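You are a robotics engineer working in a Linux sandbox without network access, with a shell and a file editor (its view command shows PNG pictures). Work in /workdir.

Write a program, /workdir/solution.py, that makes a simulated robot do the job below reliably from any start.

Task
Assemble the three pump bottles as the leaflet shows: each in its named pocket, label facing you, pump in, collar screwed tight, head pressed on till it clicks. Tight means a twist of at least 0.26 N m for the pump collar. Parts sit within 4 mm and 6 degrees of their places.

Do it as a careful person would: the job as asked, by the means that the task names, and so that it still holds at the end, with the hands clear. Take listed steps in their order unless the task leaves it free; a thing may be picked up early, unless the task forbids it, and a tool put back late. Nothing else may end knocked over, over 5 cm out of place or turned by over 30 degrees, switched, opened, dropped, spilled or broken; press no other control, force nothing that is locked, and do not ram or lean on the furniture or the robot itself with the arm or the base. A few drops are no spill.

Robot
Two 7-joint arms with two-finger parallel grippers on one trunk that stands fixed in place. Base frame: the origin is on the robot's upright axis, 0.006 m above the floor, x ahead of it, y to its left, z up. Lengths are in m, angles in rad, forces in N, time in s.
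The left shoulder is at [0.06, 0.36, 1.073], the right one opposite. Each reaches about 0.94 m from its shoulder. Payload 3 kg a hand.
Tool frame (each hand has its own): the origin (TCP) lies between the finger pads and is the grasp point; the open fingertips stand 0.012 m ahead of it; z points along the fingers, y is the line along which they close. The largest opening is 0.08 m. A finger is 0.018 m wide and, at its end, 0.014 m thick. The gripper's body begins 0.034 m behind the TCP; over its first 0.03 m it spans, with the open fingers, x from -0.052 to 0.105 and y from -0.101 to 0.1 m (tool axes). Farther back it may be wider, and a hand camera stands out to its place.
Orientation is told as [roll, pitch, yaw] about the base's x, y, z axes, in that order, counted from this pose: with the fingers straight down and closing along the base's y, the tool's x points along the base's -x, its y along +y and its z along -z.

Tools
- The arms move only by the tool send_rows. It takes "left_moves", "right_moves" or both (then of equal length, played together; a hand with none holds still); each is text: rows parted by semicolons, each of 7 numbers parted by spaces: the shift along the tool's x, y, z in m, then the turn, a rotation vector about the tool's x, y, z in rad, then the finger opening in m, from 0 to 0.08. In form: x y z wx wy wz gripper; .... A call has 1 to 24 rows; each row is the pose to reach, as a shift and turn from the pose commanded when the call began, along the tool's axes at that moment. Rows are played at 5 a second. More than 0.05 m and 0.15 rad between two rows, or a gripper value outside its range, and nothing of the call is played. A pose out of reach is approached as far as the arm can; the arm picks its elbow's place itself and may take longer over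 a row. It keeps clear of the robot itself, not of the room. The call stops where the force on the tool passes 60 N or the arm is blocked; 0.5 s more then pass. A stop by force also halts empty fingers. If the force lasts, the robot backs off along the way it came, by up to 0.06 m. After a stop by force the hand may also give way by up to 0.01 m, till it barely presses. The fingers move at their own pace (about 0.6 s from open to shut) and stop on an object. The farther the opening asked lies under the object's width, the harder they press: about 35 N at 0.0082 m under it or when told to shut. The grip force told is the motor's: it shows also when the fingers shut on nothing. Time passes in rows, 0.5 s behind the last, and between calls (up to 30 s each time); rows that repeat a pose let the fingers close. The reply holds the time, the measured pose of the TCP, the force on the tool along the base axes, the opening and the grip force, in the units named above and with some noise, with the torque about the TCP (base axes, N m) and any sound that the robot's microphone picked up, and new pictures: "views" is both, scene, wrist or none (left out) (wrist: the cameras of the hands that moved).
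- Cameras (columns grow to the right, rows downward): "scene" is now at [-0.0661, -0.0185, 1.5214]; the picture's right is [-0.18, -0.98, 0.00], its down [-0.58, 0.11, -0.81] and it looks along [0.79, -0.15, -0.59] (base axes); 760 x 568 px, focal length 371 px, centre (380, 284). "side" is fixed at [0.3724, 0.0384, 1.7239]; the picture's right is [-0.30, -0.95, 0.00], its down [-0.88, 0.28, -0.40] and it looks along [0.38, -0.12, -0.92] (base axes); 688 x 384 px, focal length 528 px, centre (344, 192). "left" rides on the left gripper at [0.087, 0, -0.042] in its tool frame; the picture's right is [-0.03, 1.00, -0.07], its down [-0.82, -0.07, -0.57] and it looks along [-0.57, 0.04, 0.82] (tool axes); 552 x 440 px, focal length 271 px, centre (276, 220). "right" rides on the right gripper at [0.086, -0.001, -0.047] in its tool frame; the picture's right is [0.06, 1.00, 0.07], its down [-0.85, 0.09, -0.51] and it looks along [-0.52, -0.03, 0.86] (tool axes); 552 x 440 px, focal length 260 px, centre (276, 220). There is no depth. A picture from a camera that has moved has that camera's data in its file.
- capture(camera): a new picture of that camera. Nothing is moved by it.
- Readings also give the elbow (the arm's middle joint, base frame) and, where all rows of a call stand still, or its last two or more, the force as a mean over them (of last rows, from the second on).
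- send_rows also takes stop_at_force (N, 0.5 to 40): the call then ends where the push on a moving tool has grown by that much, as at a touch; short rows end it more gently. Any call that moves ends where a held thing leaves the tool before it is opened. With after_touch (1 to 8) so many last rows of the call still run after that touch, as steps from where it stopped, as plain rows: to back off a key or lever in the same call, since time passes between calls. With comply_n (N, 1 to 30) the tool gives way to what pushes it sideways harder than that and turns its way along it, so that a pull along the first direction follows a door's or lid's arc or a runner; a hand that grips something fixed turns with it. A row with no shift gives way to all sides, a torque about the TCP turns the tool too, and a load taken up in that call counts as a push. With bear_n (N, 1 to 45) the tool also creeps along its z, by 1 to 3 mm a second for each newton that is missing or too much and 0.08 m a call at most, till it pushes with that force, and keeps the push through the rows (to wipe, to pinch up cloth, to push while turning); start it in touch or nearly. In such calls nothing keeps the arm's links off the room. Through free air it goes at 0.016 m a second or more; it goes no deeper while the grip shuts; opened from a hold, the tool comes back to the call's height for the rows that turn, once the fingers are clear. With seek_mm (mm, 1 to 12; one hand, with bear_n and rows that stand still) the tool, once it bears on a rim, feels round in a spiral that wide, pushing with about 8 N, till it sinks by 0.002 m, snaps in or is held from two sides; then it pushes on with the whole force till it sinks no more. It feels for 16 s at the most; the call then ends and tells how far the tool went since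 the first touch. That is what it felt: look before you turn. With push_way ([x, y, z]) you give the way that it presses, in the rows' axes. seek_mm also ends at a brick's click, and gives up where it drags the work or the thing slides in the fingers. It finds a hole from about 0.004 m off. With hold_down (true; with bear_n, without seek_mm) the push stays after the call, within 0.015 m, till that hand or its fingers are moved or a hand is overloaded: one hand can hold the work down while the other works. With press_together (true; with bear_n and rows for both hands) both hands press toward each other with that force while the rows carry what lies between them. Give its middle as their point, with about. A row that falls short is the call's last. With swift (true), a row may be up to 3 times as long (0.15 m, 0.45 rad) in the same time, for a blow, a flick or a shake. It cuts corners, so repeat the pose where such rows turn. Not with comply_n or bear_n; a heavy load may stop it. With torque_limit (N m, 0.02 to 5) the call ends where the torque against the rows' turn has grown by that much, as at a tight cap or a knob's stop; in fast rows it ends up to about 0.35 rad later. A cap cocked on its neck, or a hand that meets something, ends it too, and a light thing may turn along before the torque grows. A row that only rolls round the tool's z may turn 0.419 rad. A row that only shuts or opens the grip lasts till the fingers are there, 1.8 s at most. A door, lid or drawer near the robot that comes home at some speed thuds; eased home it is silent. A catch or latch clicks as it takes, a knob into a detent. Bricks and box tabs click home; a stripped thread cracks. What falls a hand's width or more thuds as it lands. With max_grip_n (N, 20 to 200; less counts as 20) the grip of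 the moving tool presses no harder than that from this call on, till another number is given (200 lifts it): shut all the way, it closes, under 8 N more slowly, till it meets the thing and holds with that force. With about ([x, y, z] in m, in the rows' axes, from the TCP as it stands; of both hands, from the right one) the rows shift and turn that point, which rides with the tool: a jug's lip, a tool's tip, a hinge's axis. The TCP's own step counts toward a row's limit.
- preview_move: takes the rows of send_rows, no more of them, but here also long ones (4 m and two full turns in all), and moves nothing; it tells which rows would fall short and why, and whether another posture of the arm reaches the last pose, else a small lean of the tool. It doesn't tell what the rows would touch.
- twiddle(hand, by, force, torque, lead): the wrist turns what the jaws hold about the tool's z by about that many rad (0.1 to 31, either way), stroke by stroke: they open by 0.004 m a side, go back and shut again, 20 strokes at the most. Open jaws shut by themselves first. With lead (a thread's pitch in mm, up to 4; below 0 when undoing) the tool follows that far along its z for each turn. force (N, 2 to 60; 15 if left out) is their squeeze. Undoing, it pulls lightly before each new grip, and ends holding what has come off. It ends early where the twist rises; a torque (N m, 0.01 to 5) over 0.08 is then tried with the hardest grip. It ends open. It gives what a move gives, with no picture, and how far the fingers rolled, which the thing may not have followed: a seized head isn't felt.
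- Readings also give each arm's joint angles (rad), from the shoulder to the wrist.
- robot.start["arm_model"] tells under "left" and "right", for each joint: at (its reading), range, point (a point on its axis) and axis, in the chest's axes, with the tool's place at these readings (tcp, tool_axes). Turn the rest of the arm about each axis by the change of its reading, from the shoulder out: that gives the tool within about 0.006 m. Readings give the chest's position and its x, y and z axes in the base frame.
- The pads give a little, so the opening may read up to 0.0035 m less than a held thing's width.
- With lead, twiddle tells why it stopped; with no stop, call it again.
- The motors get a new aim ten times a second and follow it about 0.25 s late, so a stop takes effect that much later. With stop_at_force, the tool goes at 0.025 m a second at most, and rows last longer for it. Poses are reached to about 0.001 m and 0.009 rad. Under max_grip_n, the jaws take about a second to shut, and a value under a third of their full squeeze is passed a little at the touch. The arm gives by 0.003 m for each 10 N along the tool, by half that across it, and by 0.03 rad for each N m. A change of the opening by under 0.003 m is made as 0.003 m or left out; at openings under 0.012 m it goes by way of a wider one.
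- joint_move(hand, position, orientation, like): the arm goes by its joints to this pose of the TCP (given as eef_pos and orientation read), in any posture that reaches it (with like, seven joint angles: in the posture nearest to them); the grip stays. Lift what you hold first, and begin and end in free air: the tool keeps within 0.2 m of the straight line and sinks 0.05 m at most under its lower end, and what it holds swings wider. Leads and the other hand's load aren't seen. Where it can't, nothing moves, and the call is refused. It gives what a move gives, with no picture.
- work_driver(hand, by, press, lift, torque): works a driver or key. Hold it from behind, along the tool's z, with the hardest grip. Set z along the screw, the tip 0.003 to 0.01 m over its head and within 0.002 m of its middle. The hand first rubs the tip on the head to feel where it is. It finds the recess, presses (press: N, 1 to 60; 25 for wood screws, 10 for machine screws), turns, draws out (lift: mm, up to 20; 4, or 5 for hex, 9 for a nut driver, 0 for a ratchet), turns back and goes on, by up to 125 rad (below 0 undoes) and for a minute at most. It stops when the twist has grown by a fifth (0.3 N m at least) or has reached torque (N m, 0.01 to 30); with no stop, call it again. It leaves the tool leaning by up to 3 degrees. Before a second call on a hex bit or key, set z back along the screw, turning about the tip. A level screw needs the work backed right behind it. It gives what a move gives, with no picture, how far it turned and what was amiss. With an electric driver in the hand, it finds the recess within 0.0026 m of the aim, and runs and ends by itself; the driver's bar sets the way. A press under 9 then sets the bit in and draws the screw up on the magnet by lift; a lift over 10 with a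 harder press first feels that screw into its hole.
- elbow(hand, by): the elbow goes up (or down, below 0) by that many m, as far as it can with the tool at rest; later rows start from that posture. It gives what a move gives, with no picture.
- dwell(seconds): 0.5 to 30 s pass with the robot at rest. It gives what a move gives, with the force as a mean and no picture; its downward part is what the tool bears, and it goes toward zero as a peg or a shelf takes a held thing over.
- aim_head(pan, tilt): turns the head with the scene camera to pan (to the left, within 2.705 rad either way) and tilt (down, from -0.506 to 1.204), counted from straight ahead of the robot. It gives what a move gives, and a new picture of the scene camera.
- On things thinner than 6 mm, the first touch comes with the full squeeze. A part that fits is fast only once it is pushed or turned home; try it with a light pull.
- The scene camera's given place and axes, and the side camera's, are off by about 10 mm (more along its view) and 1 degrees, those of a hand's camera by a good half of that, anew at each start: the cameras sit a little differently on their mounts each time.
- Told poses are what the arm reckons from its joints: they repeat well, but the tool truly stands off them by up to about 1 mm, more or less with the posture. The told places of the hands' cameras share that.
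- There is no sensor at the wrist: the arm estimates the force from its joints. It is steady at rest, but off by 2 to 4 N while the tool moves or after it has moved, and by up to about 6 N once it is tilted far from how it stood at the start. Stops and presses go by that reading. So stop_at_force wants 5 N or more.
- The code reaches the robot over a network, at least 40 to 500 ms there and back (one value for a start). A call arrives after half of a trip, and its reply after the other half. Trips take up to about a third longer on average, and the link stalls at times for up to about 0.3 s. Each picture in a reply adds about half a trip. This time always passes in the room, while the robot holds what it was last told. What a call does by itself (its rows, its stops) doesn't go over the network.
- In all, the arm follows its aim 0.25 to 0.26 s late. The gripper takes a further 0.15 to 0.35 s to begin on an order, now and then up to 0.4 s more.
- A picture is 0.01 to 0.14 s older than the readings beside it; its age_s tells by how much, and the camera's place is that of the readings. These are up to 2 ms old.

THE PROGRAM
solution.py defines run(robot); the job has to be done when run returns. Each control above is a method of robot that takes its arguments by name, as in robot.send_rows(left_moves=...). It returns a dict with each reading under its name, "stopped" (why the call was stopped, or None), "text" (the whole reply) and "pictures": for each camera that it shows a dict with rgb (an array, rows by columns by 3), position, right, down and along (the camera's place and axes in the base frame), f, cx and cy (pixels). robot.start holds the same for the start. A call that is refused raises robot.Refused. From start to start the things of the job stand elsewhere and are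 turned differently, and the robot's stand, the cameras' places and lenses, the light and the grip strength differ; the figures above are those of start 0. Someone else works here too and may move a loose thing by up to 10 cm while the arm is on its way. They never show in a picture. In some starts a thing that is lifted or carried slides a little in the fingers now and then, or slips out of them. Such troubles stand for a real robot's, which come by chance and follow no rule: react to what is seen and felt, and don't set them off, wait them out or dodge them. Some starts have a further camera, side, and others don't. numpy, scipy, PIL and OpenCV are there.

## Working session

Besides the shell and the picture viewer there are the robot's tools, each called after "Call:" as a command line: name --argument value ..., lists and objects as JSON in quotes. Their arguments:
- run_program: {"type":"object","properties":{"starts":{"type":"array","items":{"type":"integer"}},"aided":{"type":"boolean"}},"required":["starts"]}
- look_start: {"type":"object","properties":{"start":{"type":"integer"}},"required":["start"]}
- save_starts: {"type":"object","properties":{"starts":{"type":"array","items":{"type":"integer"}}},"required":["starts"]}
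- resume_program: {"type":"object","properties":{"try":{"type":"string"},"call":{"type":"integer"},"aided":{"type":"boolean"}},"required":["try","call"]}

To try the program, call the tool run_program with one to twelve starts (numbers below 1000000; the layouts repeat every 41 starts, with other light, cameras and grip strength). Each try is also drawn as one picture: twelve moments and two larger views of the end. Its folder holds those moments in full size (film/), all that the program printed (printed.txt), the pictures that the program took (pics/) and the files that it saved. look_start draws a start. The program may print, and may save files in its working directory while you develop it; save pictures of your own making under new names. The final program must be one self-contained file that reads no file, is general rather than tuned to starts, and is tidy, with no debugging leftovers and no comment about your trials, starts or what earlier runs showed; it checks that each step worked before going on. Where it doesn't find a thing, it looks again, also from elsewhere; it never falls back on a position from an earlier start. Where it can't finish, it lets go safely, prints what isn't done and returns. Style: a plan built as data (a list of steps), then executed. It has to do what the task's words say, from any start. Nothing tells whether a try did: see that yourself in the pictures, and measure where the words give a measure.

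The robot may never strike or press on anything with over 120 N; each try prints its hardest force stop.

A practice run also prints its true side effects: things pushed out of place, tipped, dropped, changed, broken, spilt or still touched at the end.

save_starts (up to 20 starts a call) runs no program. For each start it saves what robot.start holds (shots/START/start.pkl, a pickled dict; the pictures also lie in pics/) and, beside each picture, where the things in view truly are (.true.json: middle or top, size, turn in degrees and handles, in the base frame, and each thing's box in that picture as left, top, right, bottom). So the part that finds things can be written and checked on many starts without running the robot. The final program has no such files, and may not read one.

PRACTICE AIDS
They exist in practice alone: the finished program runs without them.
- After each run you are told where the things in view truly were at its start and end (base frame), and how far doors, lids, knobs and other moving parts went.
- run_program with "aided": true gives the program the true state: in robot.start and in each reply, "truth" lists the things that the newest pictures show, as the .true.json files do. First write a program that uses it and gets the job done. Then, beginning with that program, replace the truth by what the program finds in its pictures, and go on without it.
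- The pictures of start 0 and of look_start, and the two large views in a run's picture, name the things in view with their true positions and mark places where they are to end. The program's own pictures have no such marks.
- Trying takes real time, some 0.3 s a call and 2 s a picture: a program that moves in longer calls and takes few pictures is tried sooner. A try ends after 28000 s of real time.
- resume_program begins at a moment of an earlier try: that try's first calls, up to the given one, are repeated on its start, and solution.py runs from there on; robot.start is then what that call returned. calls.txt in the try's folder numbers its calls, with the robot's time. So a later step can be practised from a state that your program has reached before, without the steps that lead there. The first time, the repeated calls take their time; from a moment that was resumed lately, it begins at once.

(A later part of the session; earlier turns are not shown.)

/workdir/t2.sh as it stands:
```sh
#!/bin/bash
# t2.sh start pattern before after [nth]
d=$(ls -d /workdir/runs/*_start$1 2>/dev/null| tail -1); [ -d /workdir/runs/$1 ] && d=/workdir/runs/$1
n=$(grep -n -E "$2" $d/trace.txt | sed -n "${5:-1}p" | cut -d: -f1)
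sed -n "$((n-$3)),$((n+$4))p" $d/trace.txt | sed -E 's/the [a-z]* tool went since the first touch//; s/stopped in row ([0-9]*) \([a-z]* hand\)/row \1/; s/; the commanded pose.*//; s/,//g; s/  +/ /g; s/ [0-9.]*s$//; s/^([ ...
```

```bash
cd /workdir; df -h /workdir /tmp | cat; du -sh runs pics shots /tmp 2>/dev/null; ls -la runs | tail -12; free -m; ps aux --sort=-%mem | head -5 | cut -c1-160
```

```text
Filesystem      Size  Used Avail Use% Mounted on
/dev/vda        252G  3.8G   78G   5% /
/dev/vda        252G  3.8G   78G   5% /
2.1G	runs
4.0K	pics
246M	shots
1.8M	/tmp
drwxr-xr-x  4 agent agent 4096 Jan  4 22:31 029_start216
drwxr-xr-x  4 agent agent 4096 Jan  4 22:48 029_start217
drwxr-xr-x  4 agent agent 4096 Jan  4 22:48 029_start218
drwxr-xr-x  4 agent agent 4096 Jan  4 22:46 029_start219
drwxr-xr-x  4 agent agent 4096 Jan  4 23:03 030_start211
drwxr-xr-x  4 agent agent 4096 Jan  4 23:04 030_start216
drwxr-xr-x  4 agent agent 4096 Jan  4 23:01 030_start220
drwxr-xr-x  4 agent agent 4096 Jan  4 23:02 030_start221
drwxr-xr-x  4 agent agent 4096 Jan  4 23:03 030_start222
drwxr-xr-x  4 agent agent 4096 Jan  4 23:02 030_start223
drwxr-xr-x  4 agent agent 4096 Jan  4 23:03 030_start224
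drwxr-xr-x  4 agent agent 4096 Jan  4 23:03 030_start225
               total        used        free      shared  buff/cache   available
Mem:            3984         361        3328          13         530        3623
Swap:              0           0           0
USER       PID %CPU %MEM    VSZ   RSS TTY      STAT START   TIME COMMAND
root         1  0.3  0.3  66176 14020 ?        S<Ll 15:26   1:33 /process_api --firecracker-init --addr 0.0.0.0:2024 --max-ws-buffer-size 32768 --block-local-co
agent      450  0.0  0.1   6152  5032 ?        Ss   15:26   0:00 bash /dev/fd/3
agent     8425  0.0  0.1   7112  4208 ?        R    23:04   0:00 ps aux --sort=-%mem
```

```bash
cd /workdir; for d in runs/030*; do echo $d $(ls $d | grep -v state | tr '\n' ' '); grep -c . $d/trace.txt; grep '!!' $d/trace.txt | cut -c1-200; tail -1 $d/trace.txt | cut -c1-100; done
```

```text
runs/030_start211 pics printed.txt solution.py trace.txt
564
!! Trying to stand the right bottle in its pocket: the label does not face the front.
   spot third collar True 0.65 moved [-0. -0.  0.] 0.0 err [ 0.3 -1.6 -0.1] yaw 0 tilt 0/0 0.0s
runs/030_start216 pics printed.txt solution.py trace.txt
552
!! Trying to lay the right collar on: the fingers did not close on the second collar.
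!! Trying to lay the right collar on: no hand can bring the second collar to its place.
412 695.5 r screw_collar.travel.move [0.6788, 0.0329, 0.9303] [0.002, 0.004, 2.651] F [-1.1, 0.2, -0
runs/030_start220 pics printed.txt solution.py trace.txt
497
!! Trying to stand the right bottle in its pocket: the label does not face the front.
383 634.2 r screw_collar.tighten [0.6308, 0.0312, 0.8738] [0.002, -0.003, 0.302] F [4.0, 0.6, 2.3] M
runs/030_start221 pics printed.txt solution.py trace.txt
436
330 671.8 r screw_collar.tighten [0.6233, 0.1129, 0.8701] [-0.005, -0.021, 0.274] F [-6.3, -3.6, 37.
runs/030_start222 pics printed.txt solution.py trace.txt
527
409 624.9 r screw_collar.run_down [0.6222, 0.0156, 0.8566] [-0.003, -0.009, 0.394] F [3.0, 0.2, 1.3]
runs/030_start223 pics printed.txt solution.py trace.txt
433
!! Trying to set the holder with its name plates to the front: the holder slipped out of the fingers.
322 590.6 r screw_collar.tighten [0.5678, 0.124, 0.8574] [-0.002, -0.023, 0.482] F [-0.2, -2.5, 39.2
runs/030_start224 pics printed.txt solution.py trace.txt
480
362 661.1 l screw_collar.grip [0.5834, 0.0791, 0.871] [0.002, -0.002, -0.349] F [-0.5, -1.7, 0.2] M 
runs/030_start225 pics printed.txt solution.py trace.txt
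504
!! Trying to screw the left collar tight: the hand was stopped on the collar.
385 646.6 r screw_collar.tighten [0.6153, 0.0261, 0.877] [-0.004, -0.014, 0.626] F [-8.5, -8.0, 39.4
```

```bash
cd /workdir; ./t2.sh 216 'did not close' 8 44 1 | grep -v "PIC\|park\|travel.move"; echo; ./t2.sh 223 'slipped' 5 14 1| grep -v "PIC\|park"; echo; ./t2.sh 220 'label does' 22 1 1| grep -v "PIC\|park"; grep -c rake runs/030*/trace.txt
```

```text
 spot second collar True .76 moved [. . .] .0 err [-.6 .4 .1] yaw 0 tilt 0/0
361 r take.move [.727 -.0833 .8141] [.002 -.197 -.174] F [1.8 .1 .8] M -.01 w .0475 0
362 r reach.feel [.7625 -.0907 .7541] [.002 -.197 -.174] F [-.3 1.3 .7] M .01 w .0475 0
363 r take.grip [.7626 -.0907 .7543] [.002 -.197 -.174] F [-.2 1.1 .5] M .01 w .0 48
!! Trying to lay the right collar on: the fingers did not close on the second collar.
364 r release [.7626 -.0908 .7543] [.002 -.197 -.174] F [-.1 1.1 .5] M .01 w .026 0
365 r feel [.727 -.0844 .814] [.002 -.197 -.174] F [-1.4 .0 -.4] M .02 w .026 0
 plan second collar right cost 1.5 lean .2 at [. . .017] way [-.5 .2 .9]
 plan second collar right cost 1.5 lean .2 at [. . .017] way [-.5 .2 .9]
 spot second collar False .00 moved [. . .] .0 err [-44.6 30.4 .1] yaw 0 tilt 0/0
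 spot second collar True .69 moved [ 43.7 -30.2 -. ] -.0 err [-.9 .2 .1] yaw 0 tilt 0/0
 plan second collar None
!! Trying to lay the right collar on: no hand can bring the second collar to its place.
372 r feel [.7007 -.0475 1.0666] [.002 .173 -.602] F [-1.1 -.1 -.9] M -.05 w .08 0
 plan second collar None
 plan second collar right cost .8 lean .2 at [. . .017] way [-.5 -.1 .9]
 plan second pump right cost .4 lean .0 at [. . .0175] way [. . 1.]
 spot second pump True .83 moved [.3 .7 . ] .0 err [-.2 .9 -.6] yaw 0 tilt 0/0
375 r take.move [.6799 .0323 .9535] [-.003 .0 .434] F [-1.3 .5 -.7] M .05 w .0337 0
376 r reach.feel [.68 .0317 .8827] [.004 -.001 .442] F [.5 .2 .1] M -.05 w .0337 0
377 r take.grip [.6801 .0319 .883] [.002 -.002 .44] F [-1.6 -.2 -.5] M .06 w .0137 64
378 r take.move [.6794 .0315 1.0096] [.002 .0 .441] F [-.1 -.9 -1.8] M -.07 w .0137 64
380 r rake.move [.7442 -.1169 .8838] [.002 -.447 -.065] F [-1.9 1.0 -1.2] M -.12 w .0137 64
 inhand second pump .57 [ .1 -.6 .1] [-. . .] err [-.2 .1 -.6] yaw 0 tilt 25/26
 spot second collar True .65 moved [-.1 -.3 . ] .0 err [-1. -.1 .1] yaw 0 tilt 0/0
382 r settle.move [.744 -.1173 .8821] [.002 -.447 -.063] F [-1.2 1.0 -.2] M -.13 w .0137 64
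383 r settle.move [.744 -.1173 .8821] [.002 -.447 -.064] F [-1.2 .7 -.2] M -.12 w .0137 64
384 r settle.move [.7451 -.117 .8834] [.002 -.447 -.064] F [-2.0 .3 -.6] M -.04 w .0137 64
385 r rake.move [.6769 -.1021 .9003] [.002 -.452 -.064] F [-.7 -.1 -.3] M -.06 w .0137 64
386 r rake.move [.677 -.1022 .9004] [.002 -.454 -.064] F [-.7 -.5 -.2] M -.06 w .0137 64
 spot second collar True .68 moved [ 4.9 -1. . ] .0 err [.1 .6 .1] yaw 0 tilt 0/0
 inhand second pump .63 [-. .4 -. ] [ . -. -.] err [-.8 .7 -.8] yaw 0 tilt 0/0
 spot holder True .69 moved [-.8 1.6 . ] .1 err [-.6 -.3 -.1] yaw 0 tilt 0/0
 spot blue bottle True .66 moved [.4 .3 . ] .0 err [-.8 1.1 -1. ] yaw 0 tilt 0/0
390 r settle.move [.6796 .033 1.0097] [.0 -.004 .444] F [-1.0 -.2 .0] M .11 w .0137 64
391 r put.feel [.679 .0327 .893] [-.002 -.002 .444] F [-.5 .2 1.7] M .01 w .0137 64

35 l take.move [.7314 .1899 .8338] [.002 .005 -.056] F [-.4 -.7 .1] M -.2 w .0378 0
36 l reach.feel [.7316 .1901 .7634] [-.002 .0 -.056] F [-.2 .5 .0] M -.08 w .0378 0
37 l take.grip [.7316 .1903 .7634] [.0 .0 -.058] F [.4 .3 .0] M -.09 w .018 48
38 l take.move [.7308 .1918 .7984] [.004 .0 -.056] F [.4 -.6 -6.4] M -.12 w .018 48
39 l travel.move [.6187 .1285 .7987] [.003 -.002 -1.396] F [.5 -1.2 .6] M .08 w .0 37 row 10: the held thing left the tool
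!! Trying to set the holder with its name plates to the front: the holder slipped out of the fingers.
40 l release [.6187 .1283 .7988] [.002 -.004 -1.395] F [.4 -1.4 .9] M .1 w .026 0
41 l feel [.6179 .1284 .8693] [.002 -.004 -1.395] F [.4 -1.3 -.4] M -.05 w .026 0
42 l travel.move [.5233 .0778 1.0056] [.0 .199 .605] F [-.4 -1.2 .3] M -.04 w .08 0
44 l travel.move [.5229 .1664 1.0067] [.0 .206 -.606] F [.9 -1.0 1.0] M .06 w .08 0
 spot holder True .89 moved [ 30.4 2.5 -35.2] 17.0 err [-. .4 -. ] yaw 0 tilt 0/0
 plates [1.7 . ] ('brown' 'green' 'blue')
 plan holder right cost .0 lean .0 at [.039 . .0254] way [. . 1.]
 plan holder right cost .0 lean .0 at [.039 . .0254] way [. . 1.]
48 r travel.move [.6345 .0913 .8346] [.002 .0 .473] F [1.5 -1.1 .6] M .08 w .0487 0

65 l take.move [.7097 .4197 .9078] [-.002 .0 1.033] F [.8 .4 .5] M -.17 w .0254 37
66 l travel.move [.6248 -.0474 .9882] [-.002 -.005 -1.627] F [.3 -1.1 -.4] M .11 w .0254 37
67 l travel.move [.6262 -.0473 .9088] [-.002 .004 -1.625] F [.9 -.3 1.1] M .08 w .0254 37
 inhand blue bottle .73 [-. -.1 .5] [-. . .] err [-1.2 -. .2] yaw -92 tilt 0/0
 spot holder True .84 moved [ .2 -.3 -. ] -.1 err [-1.5 -.5 1.1] yaw -0 tilt 0/0
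69 l put.feel [.6265 -.0477 .8713] [-.002 .002 -1.629] F [.2 -.3 1.6] M .22 w .0254 37 TOUCH
70 l let_go.release [.6265 -.0467 .8713] [-.002 .002 -1.629] F [.4 .2 1.1] M .22 w .0516 0
71 l let_go.move [.6267 -.0473 .8889] [-.002 .004 -1.629] F [.6 -.9 .1] M -.14 w .0516 0
 spot holder True .81 moved [ .1 .7 -. ] .1 err [-1.4 .2 1.1] yaw -0 tilt 0/0
 axis blue bottle .76 [ .1 -. -.3] .9 err [-.8 1.2 .5] yaw -90 tilt 0/0
73 l let_go.move [.6261 -.0474 .9411] [-.002 .002 -1.629] F [-.2 -.6 .4] M .02 w .0516 0
74 l travel.move [.5198 -.0428 .9905] [-.005 -.092 -.051] F [.6 -.5 .2] M .02 w .0799 0
 spot holder True .83 moved [-1.2 -1.3 -. ] -.1 err [-2.6 -1.1 1.1] yaw -0 tilt 0/0
 label blue bottle [-.6 . . . ]
78 r travel.move [.5766 -.1522 .9826] [.005 -.25 1.134] F [.6 1.1 -.7] M .13 w .0799 0
 label blue bottle [-.6 1.3 . . ]
!! Trying to stand the right bottle in its pocket: the label does not face the front.
80 r feel [.5765 -.1522 1.0531] [.005 -.253 1.133] F [.7 1.8 -1.2] M .09 w .0799 0
runs/030_start211/trace.txt:11
runs/030_start216/trace.txt:12
runs/030_start220/trace.txt:0
runs/030_start221/trace.txt:0
runs/030_start222/trace.txt:0
runs/030_start223/trace.txt:0
runs/030_start224/trace.txt:0
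runs/030_start225/trace.txt:0
```

```bash
cd /workdir && ls && wc -l src/*.py && cat build.sh && ls runs 2>/dev/null | tail -5
```

```text
build.sh
dev
pics
resume.sh
runs
shots
solution.py
src
start0
t2.sh
tr.sh
view
  106 src/10_geometry.py
  139 src/15_shapes.py
   45 src/16_parts.py
  212 src/20_arm.py
  213 src/30_vision.py
  273 src/40_bench.py
  297 src/50_plan.py
  207 src/60_hands.py
  298 src/70_job.py
 1790 total
#!/bin/bash
cd /workdir; cat src/*.py > solution.py; [ "$1" = final ] || cat dev/trace.py >> solution.py; python -c "import solution"
030_start221
030_start222
030_start223
030_start224
030_start225
```

```bash
cd /workdir && cat src/10_geometry.py src/15_shapes.py src/16_parts.py src/20_arm.py
```

```text
"""Assemble three pump bottles in a stone holder.

The holder is set down with its name plates toward the robot. Then, as on the leaflet, come the
bottles, the pumps, the collars and the heads. Everything is found with the hand cameras, by
fitting the outlines of the parts to the pictures. Lengths are in m, angles in rad.
"""
import contextlib
import copy
import functools
import itertools
from dataclasses import dataclass, field, replace

import cv2
import numpy as np
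from scipy import linalg, ndimage
from scipy.spatial.distance import cdist
from scipy.spatial.transform import Rotation


class Trouble(Exception):
    """A step did not work; it may be tried again."""


class OutOfReach(Trouble):
    """No hand can take a part from where it is."""


# ---------------------------------------------------------------- poses (4 x 4 matrices)

X, Y, Z = np.eye(3)


def pose(at=(0, 0, 0), turn=(0, 0, 0)):
    """The pose with this origin and this rotation vector."""
    result = np.eye(4)
    result[:3, :3] = cv2.Rodrigues(np.asarray(turn, float))[0]
    result[:3, 3] = at
    return result


def upright(x, y, z, yaw=0.0):
    return pose((x, y, z), yaw * Z)


def shifted(frame, by):
    return pose(by) @ frame


def inverse(frame):
    return np.linalg.inv(frame)


def carry(frame, points):
    return np.asarray(points) @ frame[:3, :3].T + frame[:3, 3]


def turn_of(frame):
    return Rotation.from_matrix(frame[:3, :3]).as_rotvec()


def yaw_of(frame):
    return np.arctan2(frame[1, 0] - frame[0, 1], frame[0, 0] + frame[1, 1])


def tilt_of(frame):
    return np.arccos(np.clip(frame[2, 2], -1, 1))


def apart(first, second):
    """Horizontal distance of two poses."""
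    return np.hypot(*(first[:2, 3] - second[:2, 3]))


def wrap(angle, period=2 * np.pi):
    return (angle + period / 2) % period - period / 2


def norm(vectors):
    return np.linalg.norm(vectors, axis=-1)


def unit(vectors):
    return vectors / np.maximum(norm(vectors), 1e-9)[..., None]


def dot(first, second):
    return np.sum(first * second, axis=-1)


def level(angle):
    """Horizontal unit vectors."""
    return np.stack([np.cos(angle), np.sin(angle), np.zeros_like(angle)], axis=-1)


def swing(start, end):
    """The shortest rotation vector from one unit vector to another."""
    axis = np.cross(start, end)
    return unit(axis) * np.arctan2(norm(axis), start @ end)


FINGERS_DOWN = pose(turn=np.pi * Y)


def tool_pose(at, yaw=0.0, lean=0.0):
    """Fingers down at a point; a positive lean lowers the camera's side of the hand."""
    return pose(at, yaw * Z) @ pose(turn=-lean * Y) @ FINGERS_DOWN

# ---------------------------------------------------------------- shapes

PAINTS = ("plain", "black", "pale", "wood", "brass", "brown", "green", "blue")
EDGE = np.dtype([("point", float, 3), ("direction", float, 3), ("faces", float, (2, 3)), ("sharp", bool),
                 ("rounding", float), ("margin", float), ("paint", int), ("length", float)])


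class Prism:
    """An upright convex prism: its planes and points along its edges. Without a paint, it isn't looked for."""

    def __init__(self, outline, low, high, paint, rounding=0.0, creases=True):
        foot, top = (np.column_stack([outline, np.full(len(outline), z)]) for z in (low, high))
        following = np.roll(np.arange(len(outline)), -1)
        sides = unit(np.cross(foot[following] - foot, Z))
        self.rounding = rounding
        self.normals = np.vstack([sides, Z, -Z])
        self.offsets = np.append(dot(sides, foot), [high, -low]) + rounding
        self.centre = (foot + top).mean(axis=0) / 2
        self.radius = norm(top - self.centre).max() + rounding

        spacing = np.clip(self.radius / 8, 0.003, 0.008)
        margin = np.clip(0.4 * np.min(dot(sides, foot - self.centre) + rounding), self.radius / 14, 0.009)
        edges = []
        for this, then in enumerate(following):
            for start, end, face, sharp in ((foot[this], foot[then], -Z, creases),
                                            (top[this], top[then], Z, creases),
                                            (foot[then], top[then], sides[then], creases and len(outline) == 4)):
                count = int(norm(end - start) / spacing + 0.8)
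                edges += [(start + (end - start) * (index + 0.5) / count, unit(end - start), (sides[this], face),
                           sharp, rounding, margin, PAINTS.index(paint) if paint else -1, norm(end - start) / count)
                          for index in range(count)]
        self.edges = np.array(edges, EDGE)

    def moved(self, frame):
        other, turn = copy.deepcopy(self), frame[:3, :3].T
        other.centre, other.normals = carry(frame, self.centre), self.normals @ turn
        other.offsets += other.normals @ frame[:3, 3]
        other.edges["point"] = carry(frame, self.edges["point"])
        for name in ("direction", "faces"):
            other.edges[name] = self.edges[name] @ turn
        return other

    def distance(self, points):
        return np.max(points @ self.normals.T - self.offsets, axis=-1)

    def hides(self, eye, points):
        """Whether the lines from the eye to the points pass through the prism."""
        gap = self.normals @ eye - self.offsets + 0.0005 + 0.3 * self.rounding
        rate = (points - eye) @ self.normals.T + 1e-12
        cut = -gap / rate
        return np.max(np.where(rate < 0, cut, 0), axis=1) < np.min(np.where(rate > 0, cut, 1), axis=1, initial=1)


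def box(length, width, low, high, paint="plain", x=0.0, y=0.0, rounding=0.0):
    corners = np.array([(-1, -1), (1, -1), (1, 1), (-1, 1)]) * (length / 2 - rounding, width / 2 - rounding)
    return Prism(corners + (x, y), low + rounding, high - rounding, paint, rounding, high > low and not rounding)


def rod(radius, low, high, paint="plain"):
    circle = level(np.arange(24) * np.pi / 12)[:, :2]
    return Prism(1.005 * radius * circle, low, high, paint, creases=paint != "black")


class Shape:
    """Prisms that make up a body; period is the turn after which it looks the same."""

    def __init__(self, *prisms, period=2 * np.pi):
        self.prisms, self.period = prisms, period
        edges = np.concatenate([prism.edges for prism in prisms])
        self.edges = edges[edges["paint"] >= 0]
        points = edges["point"] + edges["rounding"][:, None] * edges["faces"].sum(axis=1)
        points = np.vstack([points + share * edges["length"][:, None] * edges["direction"]
                            for share in (-0.5, 0.5, -0.17, 0.17)])
        self.points = points[np.unique(np.round(points / 0.0025), axis=0, return_index=True)[1]]
        self.grain = max(np.percentile(self.edges["margin"], 60), 0.003)

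    def yaws(self):
        """Turns close enough to each other for one of them to match any picture."""
        step = 2 * self.grain / norm(self.points[:, :2]).max()
        return np.linspace(0, self.period, int(self.period / min(step, 0.2)) + 1, endpoint=False)


@dataclass(eq=False)
class Thing:
    name: str
    shape: Shape
    pose: np.ndarray = field(default_factory=pose)
    scale: float = 1.0
    rests_on: object = None
    agreement: float = 0.0
    lost: bool = False
    blank_sides: object = 0.0
    failed_grips: tuple = ()

    @property
    def kind(self):
        return self.name.split()[-1]

    @property
    def at(self):
        return self.pose[:3, 3]

    def to_base(self, points):
        return carry(self.pose, self.scale * np.asarray(points))

    def to_own(self, points):
        return (points - self.at) @ self.pose[:3, :3] / self.scale

    def joined(self, others):
        """This thing and others as one body."""
        prisms = [prism.moved(pose(self.to_own(other.at), turn_of(inverse(self.pose) @ other.pose)))
                  for other in others for prism in other.shape.prisms]
        return replace(self, shape=Shape(*self.shape.prisms, *prisms)) if others else self

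    def hides(self, eye, points):
        eye, points = self.to_own(eye), self.to_own(points)
        rays = unit(points - eye)
        hidden = np.zeros(len(points), bool)
        for prism in self.shape.prisms:
            toward = prism.centre - eye
            near = (rays @ toward) ** 2 > toward @ toward - prism.radius ** 2
            if near.any():
                hidden[near] |= prism.hides(eye, points[near])
        return hidden

    def outline(self, eye):
        """The edges that face the eye, in the base frame; only those on the silhouette keep their paint."""
        edges = self.shape.edges
        rays = unit(self.to_own(eye) - edges["point"])
        facing = np.sum(dot(edges["faces"], rays[:, None]) > 0, axis=1)
        across = np.cross(edges["direction"], rays)
        shown = ((facing == 1) | ((facing == 2) & edges["sharp"])) & (norm(across) > 0.15)
        edges, across = edges[shown], unit(across[shown])
        outward = np.sign(dot(across, edges["faces"].sum(axis=1)))[:, None]
        edges["point"] = self.to_base(edges["point"] + edges["rounding"][:, None] * outward * across)
        edges["direction"] = outward * edges["direction"] @ self.pose[:3, :3].T
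        edges["paint"] *= facing[shown] == 1
        return edges[~self.hides(eye, edges["point"])]

# ---------------------------------------------------------------- the kit and the hand
# Nominal sizes; the kit's true scale is measured. A part's front is its -y.

POCKET_PITCH, POCKET_FLOOR, HOLDER_TOP = 0.084, 0.010, 0.036
BOTTLE_TOP, STEM_TOP, PUMP_GRIP, TUBE_LENGTH = 0.116, 0.036, 0.0175, 0.108
TRAY_FLOOR, RACK_LINE, RACK_TOP, RACK_PITCH = 0.005, 0.065, 0.120, 0.075
COLLAR_WIDTH, COLLAR_LOOSE, COLLAR_TIGHT, THREAD_PITCH = 0.036, 0.0054, 0.0123, 0.0033
HEAD_WIDTH, HEAD_GRIP, HEAD_TOP, HEAD_DEPTH = 0.025, 0.019, 0.022, 0.0093
FINGERTIP = 0.012
COLOURS = ("brown", "green", "blue")
ROW, SIDES = (-1, 0, 1), (-1, 1)

HOLDER = Shape(box(0.2596, 0.0916, 0.0007, HOLDER_TOP, "pale"),
               *(box(0.0533, 0.0533, HOLDER_TOP, HOLDER_TOP, "black", x=place * POCKET_PITCH) for place in ROW),
               period=np.pi)
BOTTLES = {colour: Shape(box(0.052, 0.052, 0, 0.1, colour, rounding=0.006), rod(0.0137, 0.1, 0.1155),
                         rod(0.0091, BOTTLE_TOP, BOTTLE_TOP, "black"), period=np.pi / 2) for colour in COLOURS}
PUMP = Shape(rod(0.0024, -TUBE_LENGTH, -0.04), rod(0.0075, -0.032, 0), rod(0.0134, 0, 0.002, "pale"),
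             rod(0.0066, 0.002, 0.0188, "black"), rod(0.0054, 0.018, 0.027, "black"),
             rod(0.0034, 0.026, 0.0352, "black"), period=0)
COLLAR = Shape(rod(0.018, 0, 0.017, "brass"), rod(0.0071, 0.017, 0.017, "black"), period=0)
HEAD = Shape(rod(0.009, 0.0005, 0.012, "black"), rod(0.0125, 0.012, 0.02, "black"),
             rod(0.0105, 0.02, HEAD_TOP, "black"), box(0.008, 0.03, 0.0145, 0.0214, "black", y=-0.023, rounding=0.0015))
PUMP_TRAY = Shape(box(0.27, 0.23, 0.0135, 0.0135, "wood"), box(0.22, 0.04, 0.114, RACK_TOP, "wood", y=RACK_LINE),
                  *(box(0.008, 0.04, TRAY_FLOOR, 0.114, x=side * 0.106, y=RACK_LINE) for side in SIDES),
                  *(box(0.005, 0.23, 0, 0.016, None, x=side * 0.1325) for side in SIDES),
                  *(box(0.27, 0.005, 0, 0.016, None, y=side * 0.1125) for side in SIDES))

# The turns by which parts lie when they have been tipped over.
TIPPED = {"head": [0.46 * X]}

HAND_BODY = (box(0.044, 0.208, -0.100, -0.034), box(0.064, 0.07, -0.105, -0.06),
             box(0.032, 0.034, -0.080, -0.043, x=-0.036), box(0.04, 0.028, -0.085, -0.046, x=0.1),
             box(0.07, 0.028, -0.095, -0.070, x=0.055), box(0.06, 0.18, -0.135, -0.100),
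             Prism(0.048 * level(np.arange(8) * np.pi / 4)[:, :2], -0.2, -0.105, "plain"))
HAND_CORNERS = np.array([(x, side * y, z) for side in SIDES for x, y, z in (
    (0.009, 0.03, 0.012), (-0.009, 0.03, 0.012), (0.022, 0.104, -0.034), (-0.022, 0.104, -0.034),
    (0.12, 0.014, -0.046), (-0.052, 0.017, -0.043))])


@functools.lru_cache(maxsize=None)
def fingers_at(opening):
    return [box(width, thickness, low, high, y=side * (opening + thickness) / 2) for side in SIDES
            for width, thickness, low, high in ((0.018, 0.015, -0.008, 0.012), (0.021, 0.027, -0.034, -0.008))]


# ---------------------------------------------------------------- one arm

WIDE_OPEN = 0.08
ROWS_PER_CALL = 24
STILL = (np.zeros(3), np.zeros(3))


class Arm:
    """Moves one hand to poses in the base frame and knows what it can reach."""

    def __init__(self, robot, side):
        self.robot, self.side, self.reply = robot, side, robot.start
        self.sign = 1 if side == "left" else -1
        self.home, self.gate = (tool_pose((ahead, 0.42 * self.sign, 1.1)) for ahead in (0.42, 0.56))
        self.opening = min(self.width, WIDE_OPEN)
        self.aim = self.pose
        self.held = self.held_pose = self.transfer = None

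        model = robot.start["arm_model"][side]
        joints, tcp = np.array(model["point"]), np.array(model["tcp"])
        tool_z = np.array(model["tool_axes"])[2]
        self.shoulder = joints[0] + robot.start["chest position"]
        self.upper_arm = norm(joints[3] - joints[0])
        self.forearm = norm(joints[5] - joints[3])
        self.hand_length = (tcp - joints[5]) @ tool_z
        self.wrist_offset = norm(np.cross(tcp - joints[5], tool_z))
        self.roll_middle = self.sign * np.mean(model["range"][6])
        self.roll_span = np.ptp(model["range"][6]) / 2

        self.told_mount = inverse(self.pose) @ camera_pose(robot.start["pictures"][side])
        self.mount_error = np.zeros(6)
        self.balance = None

    def reading(self, name):
        return np.array(self.reply[f"{self.side}_{name}"], float)

    @property
    def pose(self):
        turn = Rotation.from_euler("xyz", self.reading("orientation")).as_rotvec()
        return pose(self.reading("eef_pos"), turn) @ FINGERS_DOWN

    @property
    def width(self):
        return float(self.reading("width"))

    @property
    def twist(self):
        """The torque against a clockwise turn about the upright."""
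        return self.reading("moment")[2]

    @property
    def mount(self):
        """The camera's pose in the tool frame."""
        return self.told_mount @ pose(self.mount_error[:3], self.mount_error[3:])

    def strain(self, poses):
        """How near tool poses are to the arm's limits, elbow up: 0 is easy, over 1 impossible."""
        tool_x, tool_y, tool_z, tcp = (poses[..., :3, column] for column in range(4))
        neck = tcp - self.hand_length * tool_z
        toward = self.shoulder - neck
        wrist = neck + self.wrist_offset * unit(toward - dot(toward, tool_z)[..., None] * tool_z)
        span = norm(wrist - self.shoulder)
        along = unit(wrist - self.shoulder)
        ahead = (span ** 2 + self.upper_arm ** 2 - self.forearm ** 2) / (2 * span)
        rise = np.sqrt(np.maximum(self.upper_arm ** 2 - ahead ** 2, 0))
        elbow = self.shoulder + ahead[..., None] * along + rise[..., None] * unit(Z - along[..., 2:] * along)
        roll = np.arctan2(dot(elbow - neck, tool_y), dot(elbow - neck, tool_x))
        bend = np.arccos(np.clip(dot(unit(neck - elbow), tool_z), -1, 1))
        strains = [1 - (self.upper_arm + self.forearm - 0.004 - span) / 0.035,
                   1 - (span - 0.27) / 0.05,
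                   1 - (self.roll_span - 0.25 - abs(wrap(roll - self.roll_middle))) / 0.6,
                   1 - (bend - 0.3) / 0.3]
        return np.maximum(np.max(strains, axis=0), 0)

    def attitude(self, frame):
        """Split a tool pose into its tilt and its yaw, the yaw unwound into the wrist's range."""
        tilt = swing(-Z, frame[:3, 2])
        yaw = yaw_of(pose(turn=-tilt) @ frame @ inverse(FINGERS_DOWN))
        middle = self.easy_yaw(frame[:3, 3])
        return tilt, middle + wrap(yaw - middle)

    def easy_yaw(self, at):
        """The yaw that leaves the wrist in the middle of its range."""
        return self.bearing(at) + self.roll_middle

    def bearing(self, at):
        return np.arctan2(at[1] - self.shoulder[1], at[0] - self.shoulder[0])

    def line(self, start, goal, step=0.04, turn=0.14):
        """Poses along a straight line, turning the way that the wrist allows."""
        (tilt0, yaw0), (tilt1, yaw1) = self.attitude(start), self.attitude(goal)
        shift = goal[:3, 3] - start[:3, 3]
        angle = np.hypot(abs(yaw1 - yaw0) + norm(np.cross(tilt0, tilt1)) / 2, norm(tilt1 - tilt0))
        count = max(1, int(np.ceil(max(norm(shift) / step, angle / turn))))
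        return [pose(start[:3, 3] + part * shift, tilt0 + part * (tilt1 - tilt0))
                @ tool_pose((0, 0, 0), yaw0 + part * (yaw1 - yaw0))
                for part in np.arange(1, count + 1) / count]

    def lines(self, corners, step=0.04, turn=0.14):
        """Poses along straight lines, with a short rest at each corner."""
        return [each for start, goal in zip(corners, corners[1:])
                for each in (*self.line(start, goal, step, turn), goal)][:-1]

    def send(self, rows, **options):
        """Play rows of (shift, turn) in the tool's axes; returns why they stopped, or None."""
        text = "; ".join(" ".join(f"{value:.5f}" for value in (*shift, *turn, self.opening))
                         for shift, turn in rows)
        try:
            self.reply = self.robot.send_rows(**{f"{self.side}_moves": text}, **options)
        except self.robot.Refused as refusal:
            raise Trouble(f"a move was refused ({refusal})") from refusal
        self.follow_aim(pose(*rows[-1]), not self.reply["stopped"] and "bear_n" not in options)
        if self.held is not None:
            held = self.held
            held.pose = self.pose @ self.held_pose
            if self.width < 0.002 or self.reading("finger_force") < 3:
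                self.held, held.lost = None, True
                raise Trouble(f"the {held.name} slipped out of the fingers")
        return self.reply["stopped"]

    def follow_aim(self, played, as_asked):
        """Keep an estimate of the commanded pose, from which the next rows count."""
        error = inverse(self.pose) @ self.aim @ played
        trust = 0.6 * (as_asked and self.is_at(self.aim @ played))
        self.aim = self.pose @ pose(trust * ramp(norm(played[:3, 3]), 0.3, 0) * error[:3, 3], trust * turn_of(error))

    def play(self, poses, **options):
        while poses:
            back = inverse(self.aim)
            rows = [((back @ each)[:3, 3], turn_of(back @ each)) for each in poses[:ROWS_PER_CALL]]
            rows = rows[:1] + list(itertools.takewhile(lambda row: norm(row[1]) < 2.9, rows[1:]))
            poses = poses[len(rows):]
            stopped = self.send(rows, **options)
            if stopped:
                return stopped
        return None

    def is_at(self, goal, within=0.008):
        error = inverse(goal) @ self.pose
        return norm(error[:3, 3]) < within and norm(turn_of(error)) < 10 * within

    def move(self, *goals, step=0.04):
        """Go through free air by straight lines."""
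        stopped = self.play(self.lines((self.pose, *goals), step))
        if stopped or not self.is_at(goals[-1]):
            raise Trouble(f"the {self.side} hand did not get to its place ({stopped or 'it fell short'})")

    def settle(self, goal):
        """Go to a pose nearby and take out what is left of the error."""
        for within in (0.0006, 0.0008, 0.001):
            if not self.is_at(goal, within):
                self.move(goal, step=0.01)

    def feel(self, goal, force=8, step=0.005):
        """Go toward a pose till the hand touches something; tells whether it did."""
        return bool(self.play(self.line(self.pose, goal, step), stop_at_force=force))

    def reach(self, goal, name):
        """Bring the open fingers around a thing, by touch."""
        if all(self.feel(goal) and not self.is_at(goal, 0.002) for _ in range(2)):
            raise Trouble(f"the fingers met something on their way to the {name}")

    def seek(self):
        """Bear down lightly and feel round for a hole."""
        self.send([STILL] * 4, bear_n=6, seek_mm=4, push_way=[float(value) for value in -self.pose[2, :3]])

    def shove(self, step):
        """Press down hard, slanting against the arm's outward give."""
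        here = self.pose
        self.feel(shifted(here, -0.047 * (Z + 0.1 * level(self.bearing(here[:3, 3])))), 40, step)

    def roll_to(self, goal):
        """Turn the empty hand briskly about its own axis, and go on to a pose close by."""
        angle = self.attitude(self.aim)[1] - self.attitude(goal)[1]
        turns = np.linspace(0, angle, int(abs(angle) / 0.4) + 2)[1:]
        if self.play([self.aim @ pose(turn=turn * Z) for turn in turns] + [goal]) or not self.is_at(goal):
            raise Trouble(f"the {self.side} hand cannot turn back")

    def grip(self, width, name):
        self.opening = 0.0
        self.send([STILL])
        if not -0.006 < self.width - width < 0.003:
            raise Trouble(f"the fingers did not close on the {name}")

    def release(self):
        self.held, self.opening = None, min(self.width + 0.026, WIDE_OPEN)
        self.send([STILL])

    def fold(self):
        """Go home from the gate by the joints, so that the elbow does not swing out to the side."""
        in_one_plane = self.reading("joint angles") * (0, 1, 0, 1, 0, 1, 0)
        try:
            self.reply = self.robot.joint_move(hand=self.side, position=self.home[:3, 3].tolist(),
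                                               orientation=[0.0, 0.0, 0.0], like=in_one_plane.tolist())
        except self.robot.Refused:
            self.move(self.home, step=0.01)
        self.aim = self.pose

    def keep_elbow_up(self):
        sag = self.shoulder[2] + 0.08 - self.reading("elbow")[2]
        if sag > 0 and self.strain(self.pose) < 0.2:
            self.reply = self.robot.elbow(hand=self.side, by=float(sag + 0.1))

    def picture(self):
        return View(self, self.robot.capture(camera=self.side)["pictures"][self.side])


def camera_pose(picture):
    axes = np.stack([picture["right"], picture["down"], picture["along"]], axis=1)
    return pose(picture["position"], Rotation.from_matrix(axes).as_rotvec())
```

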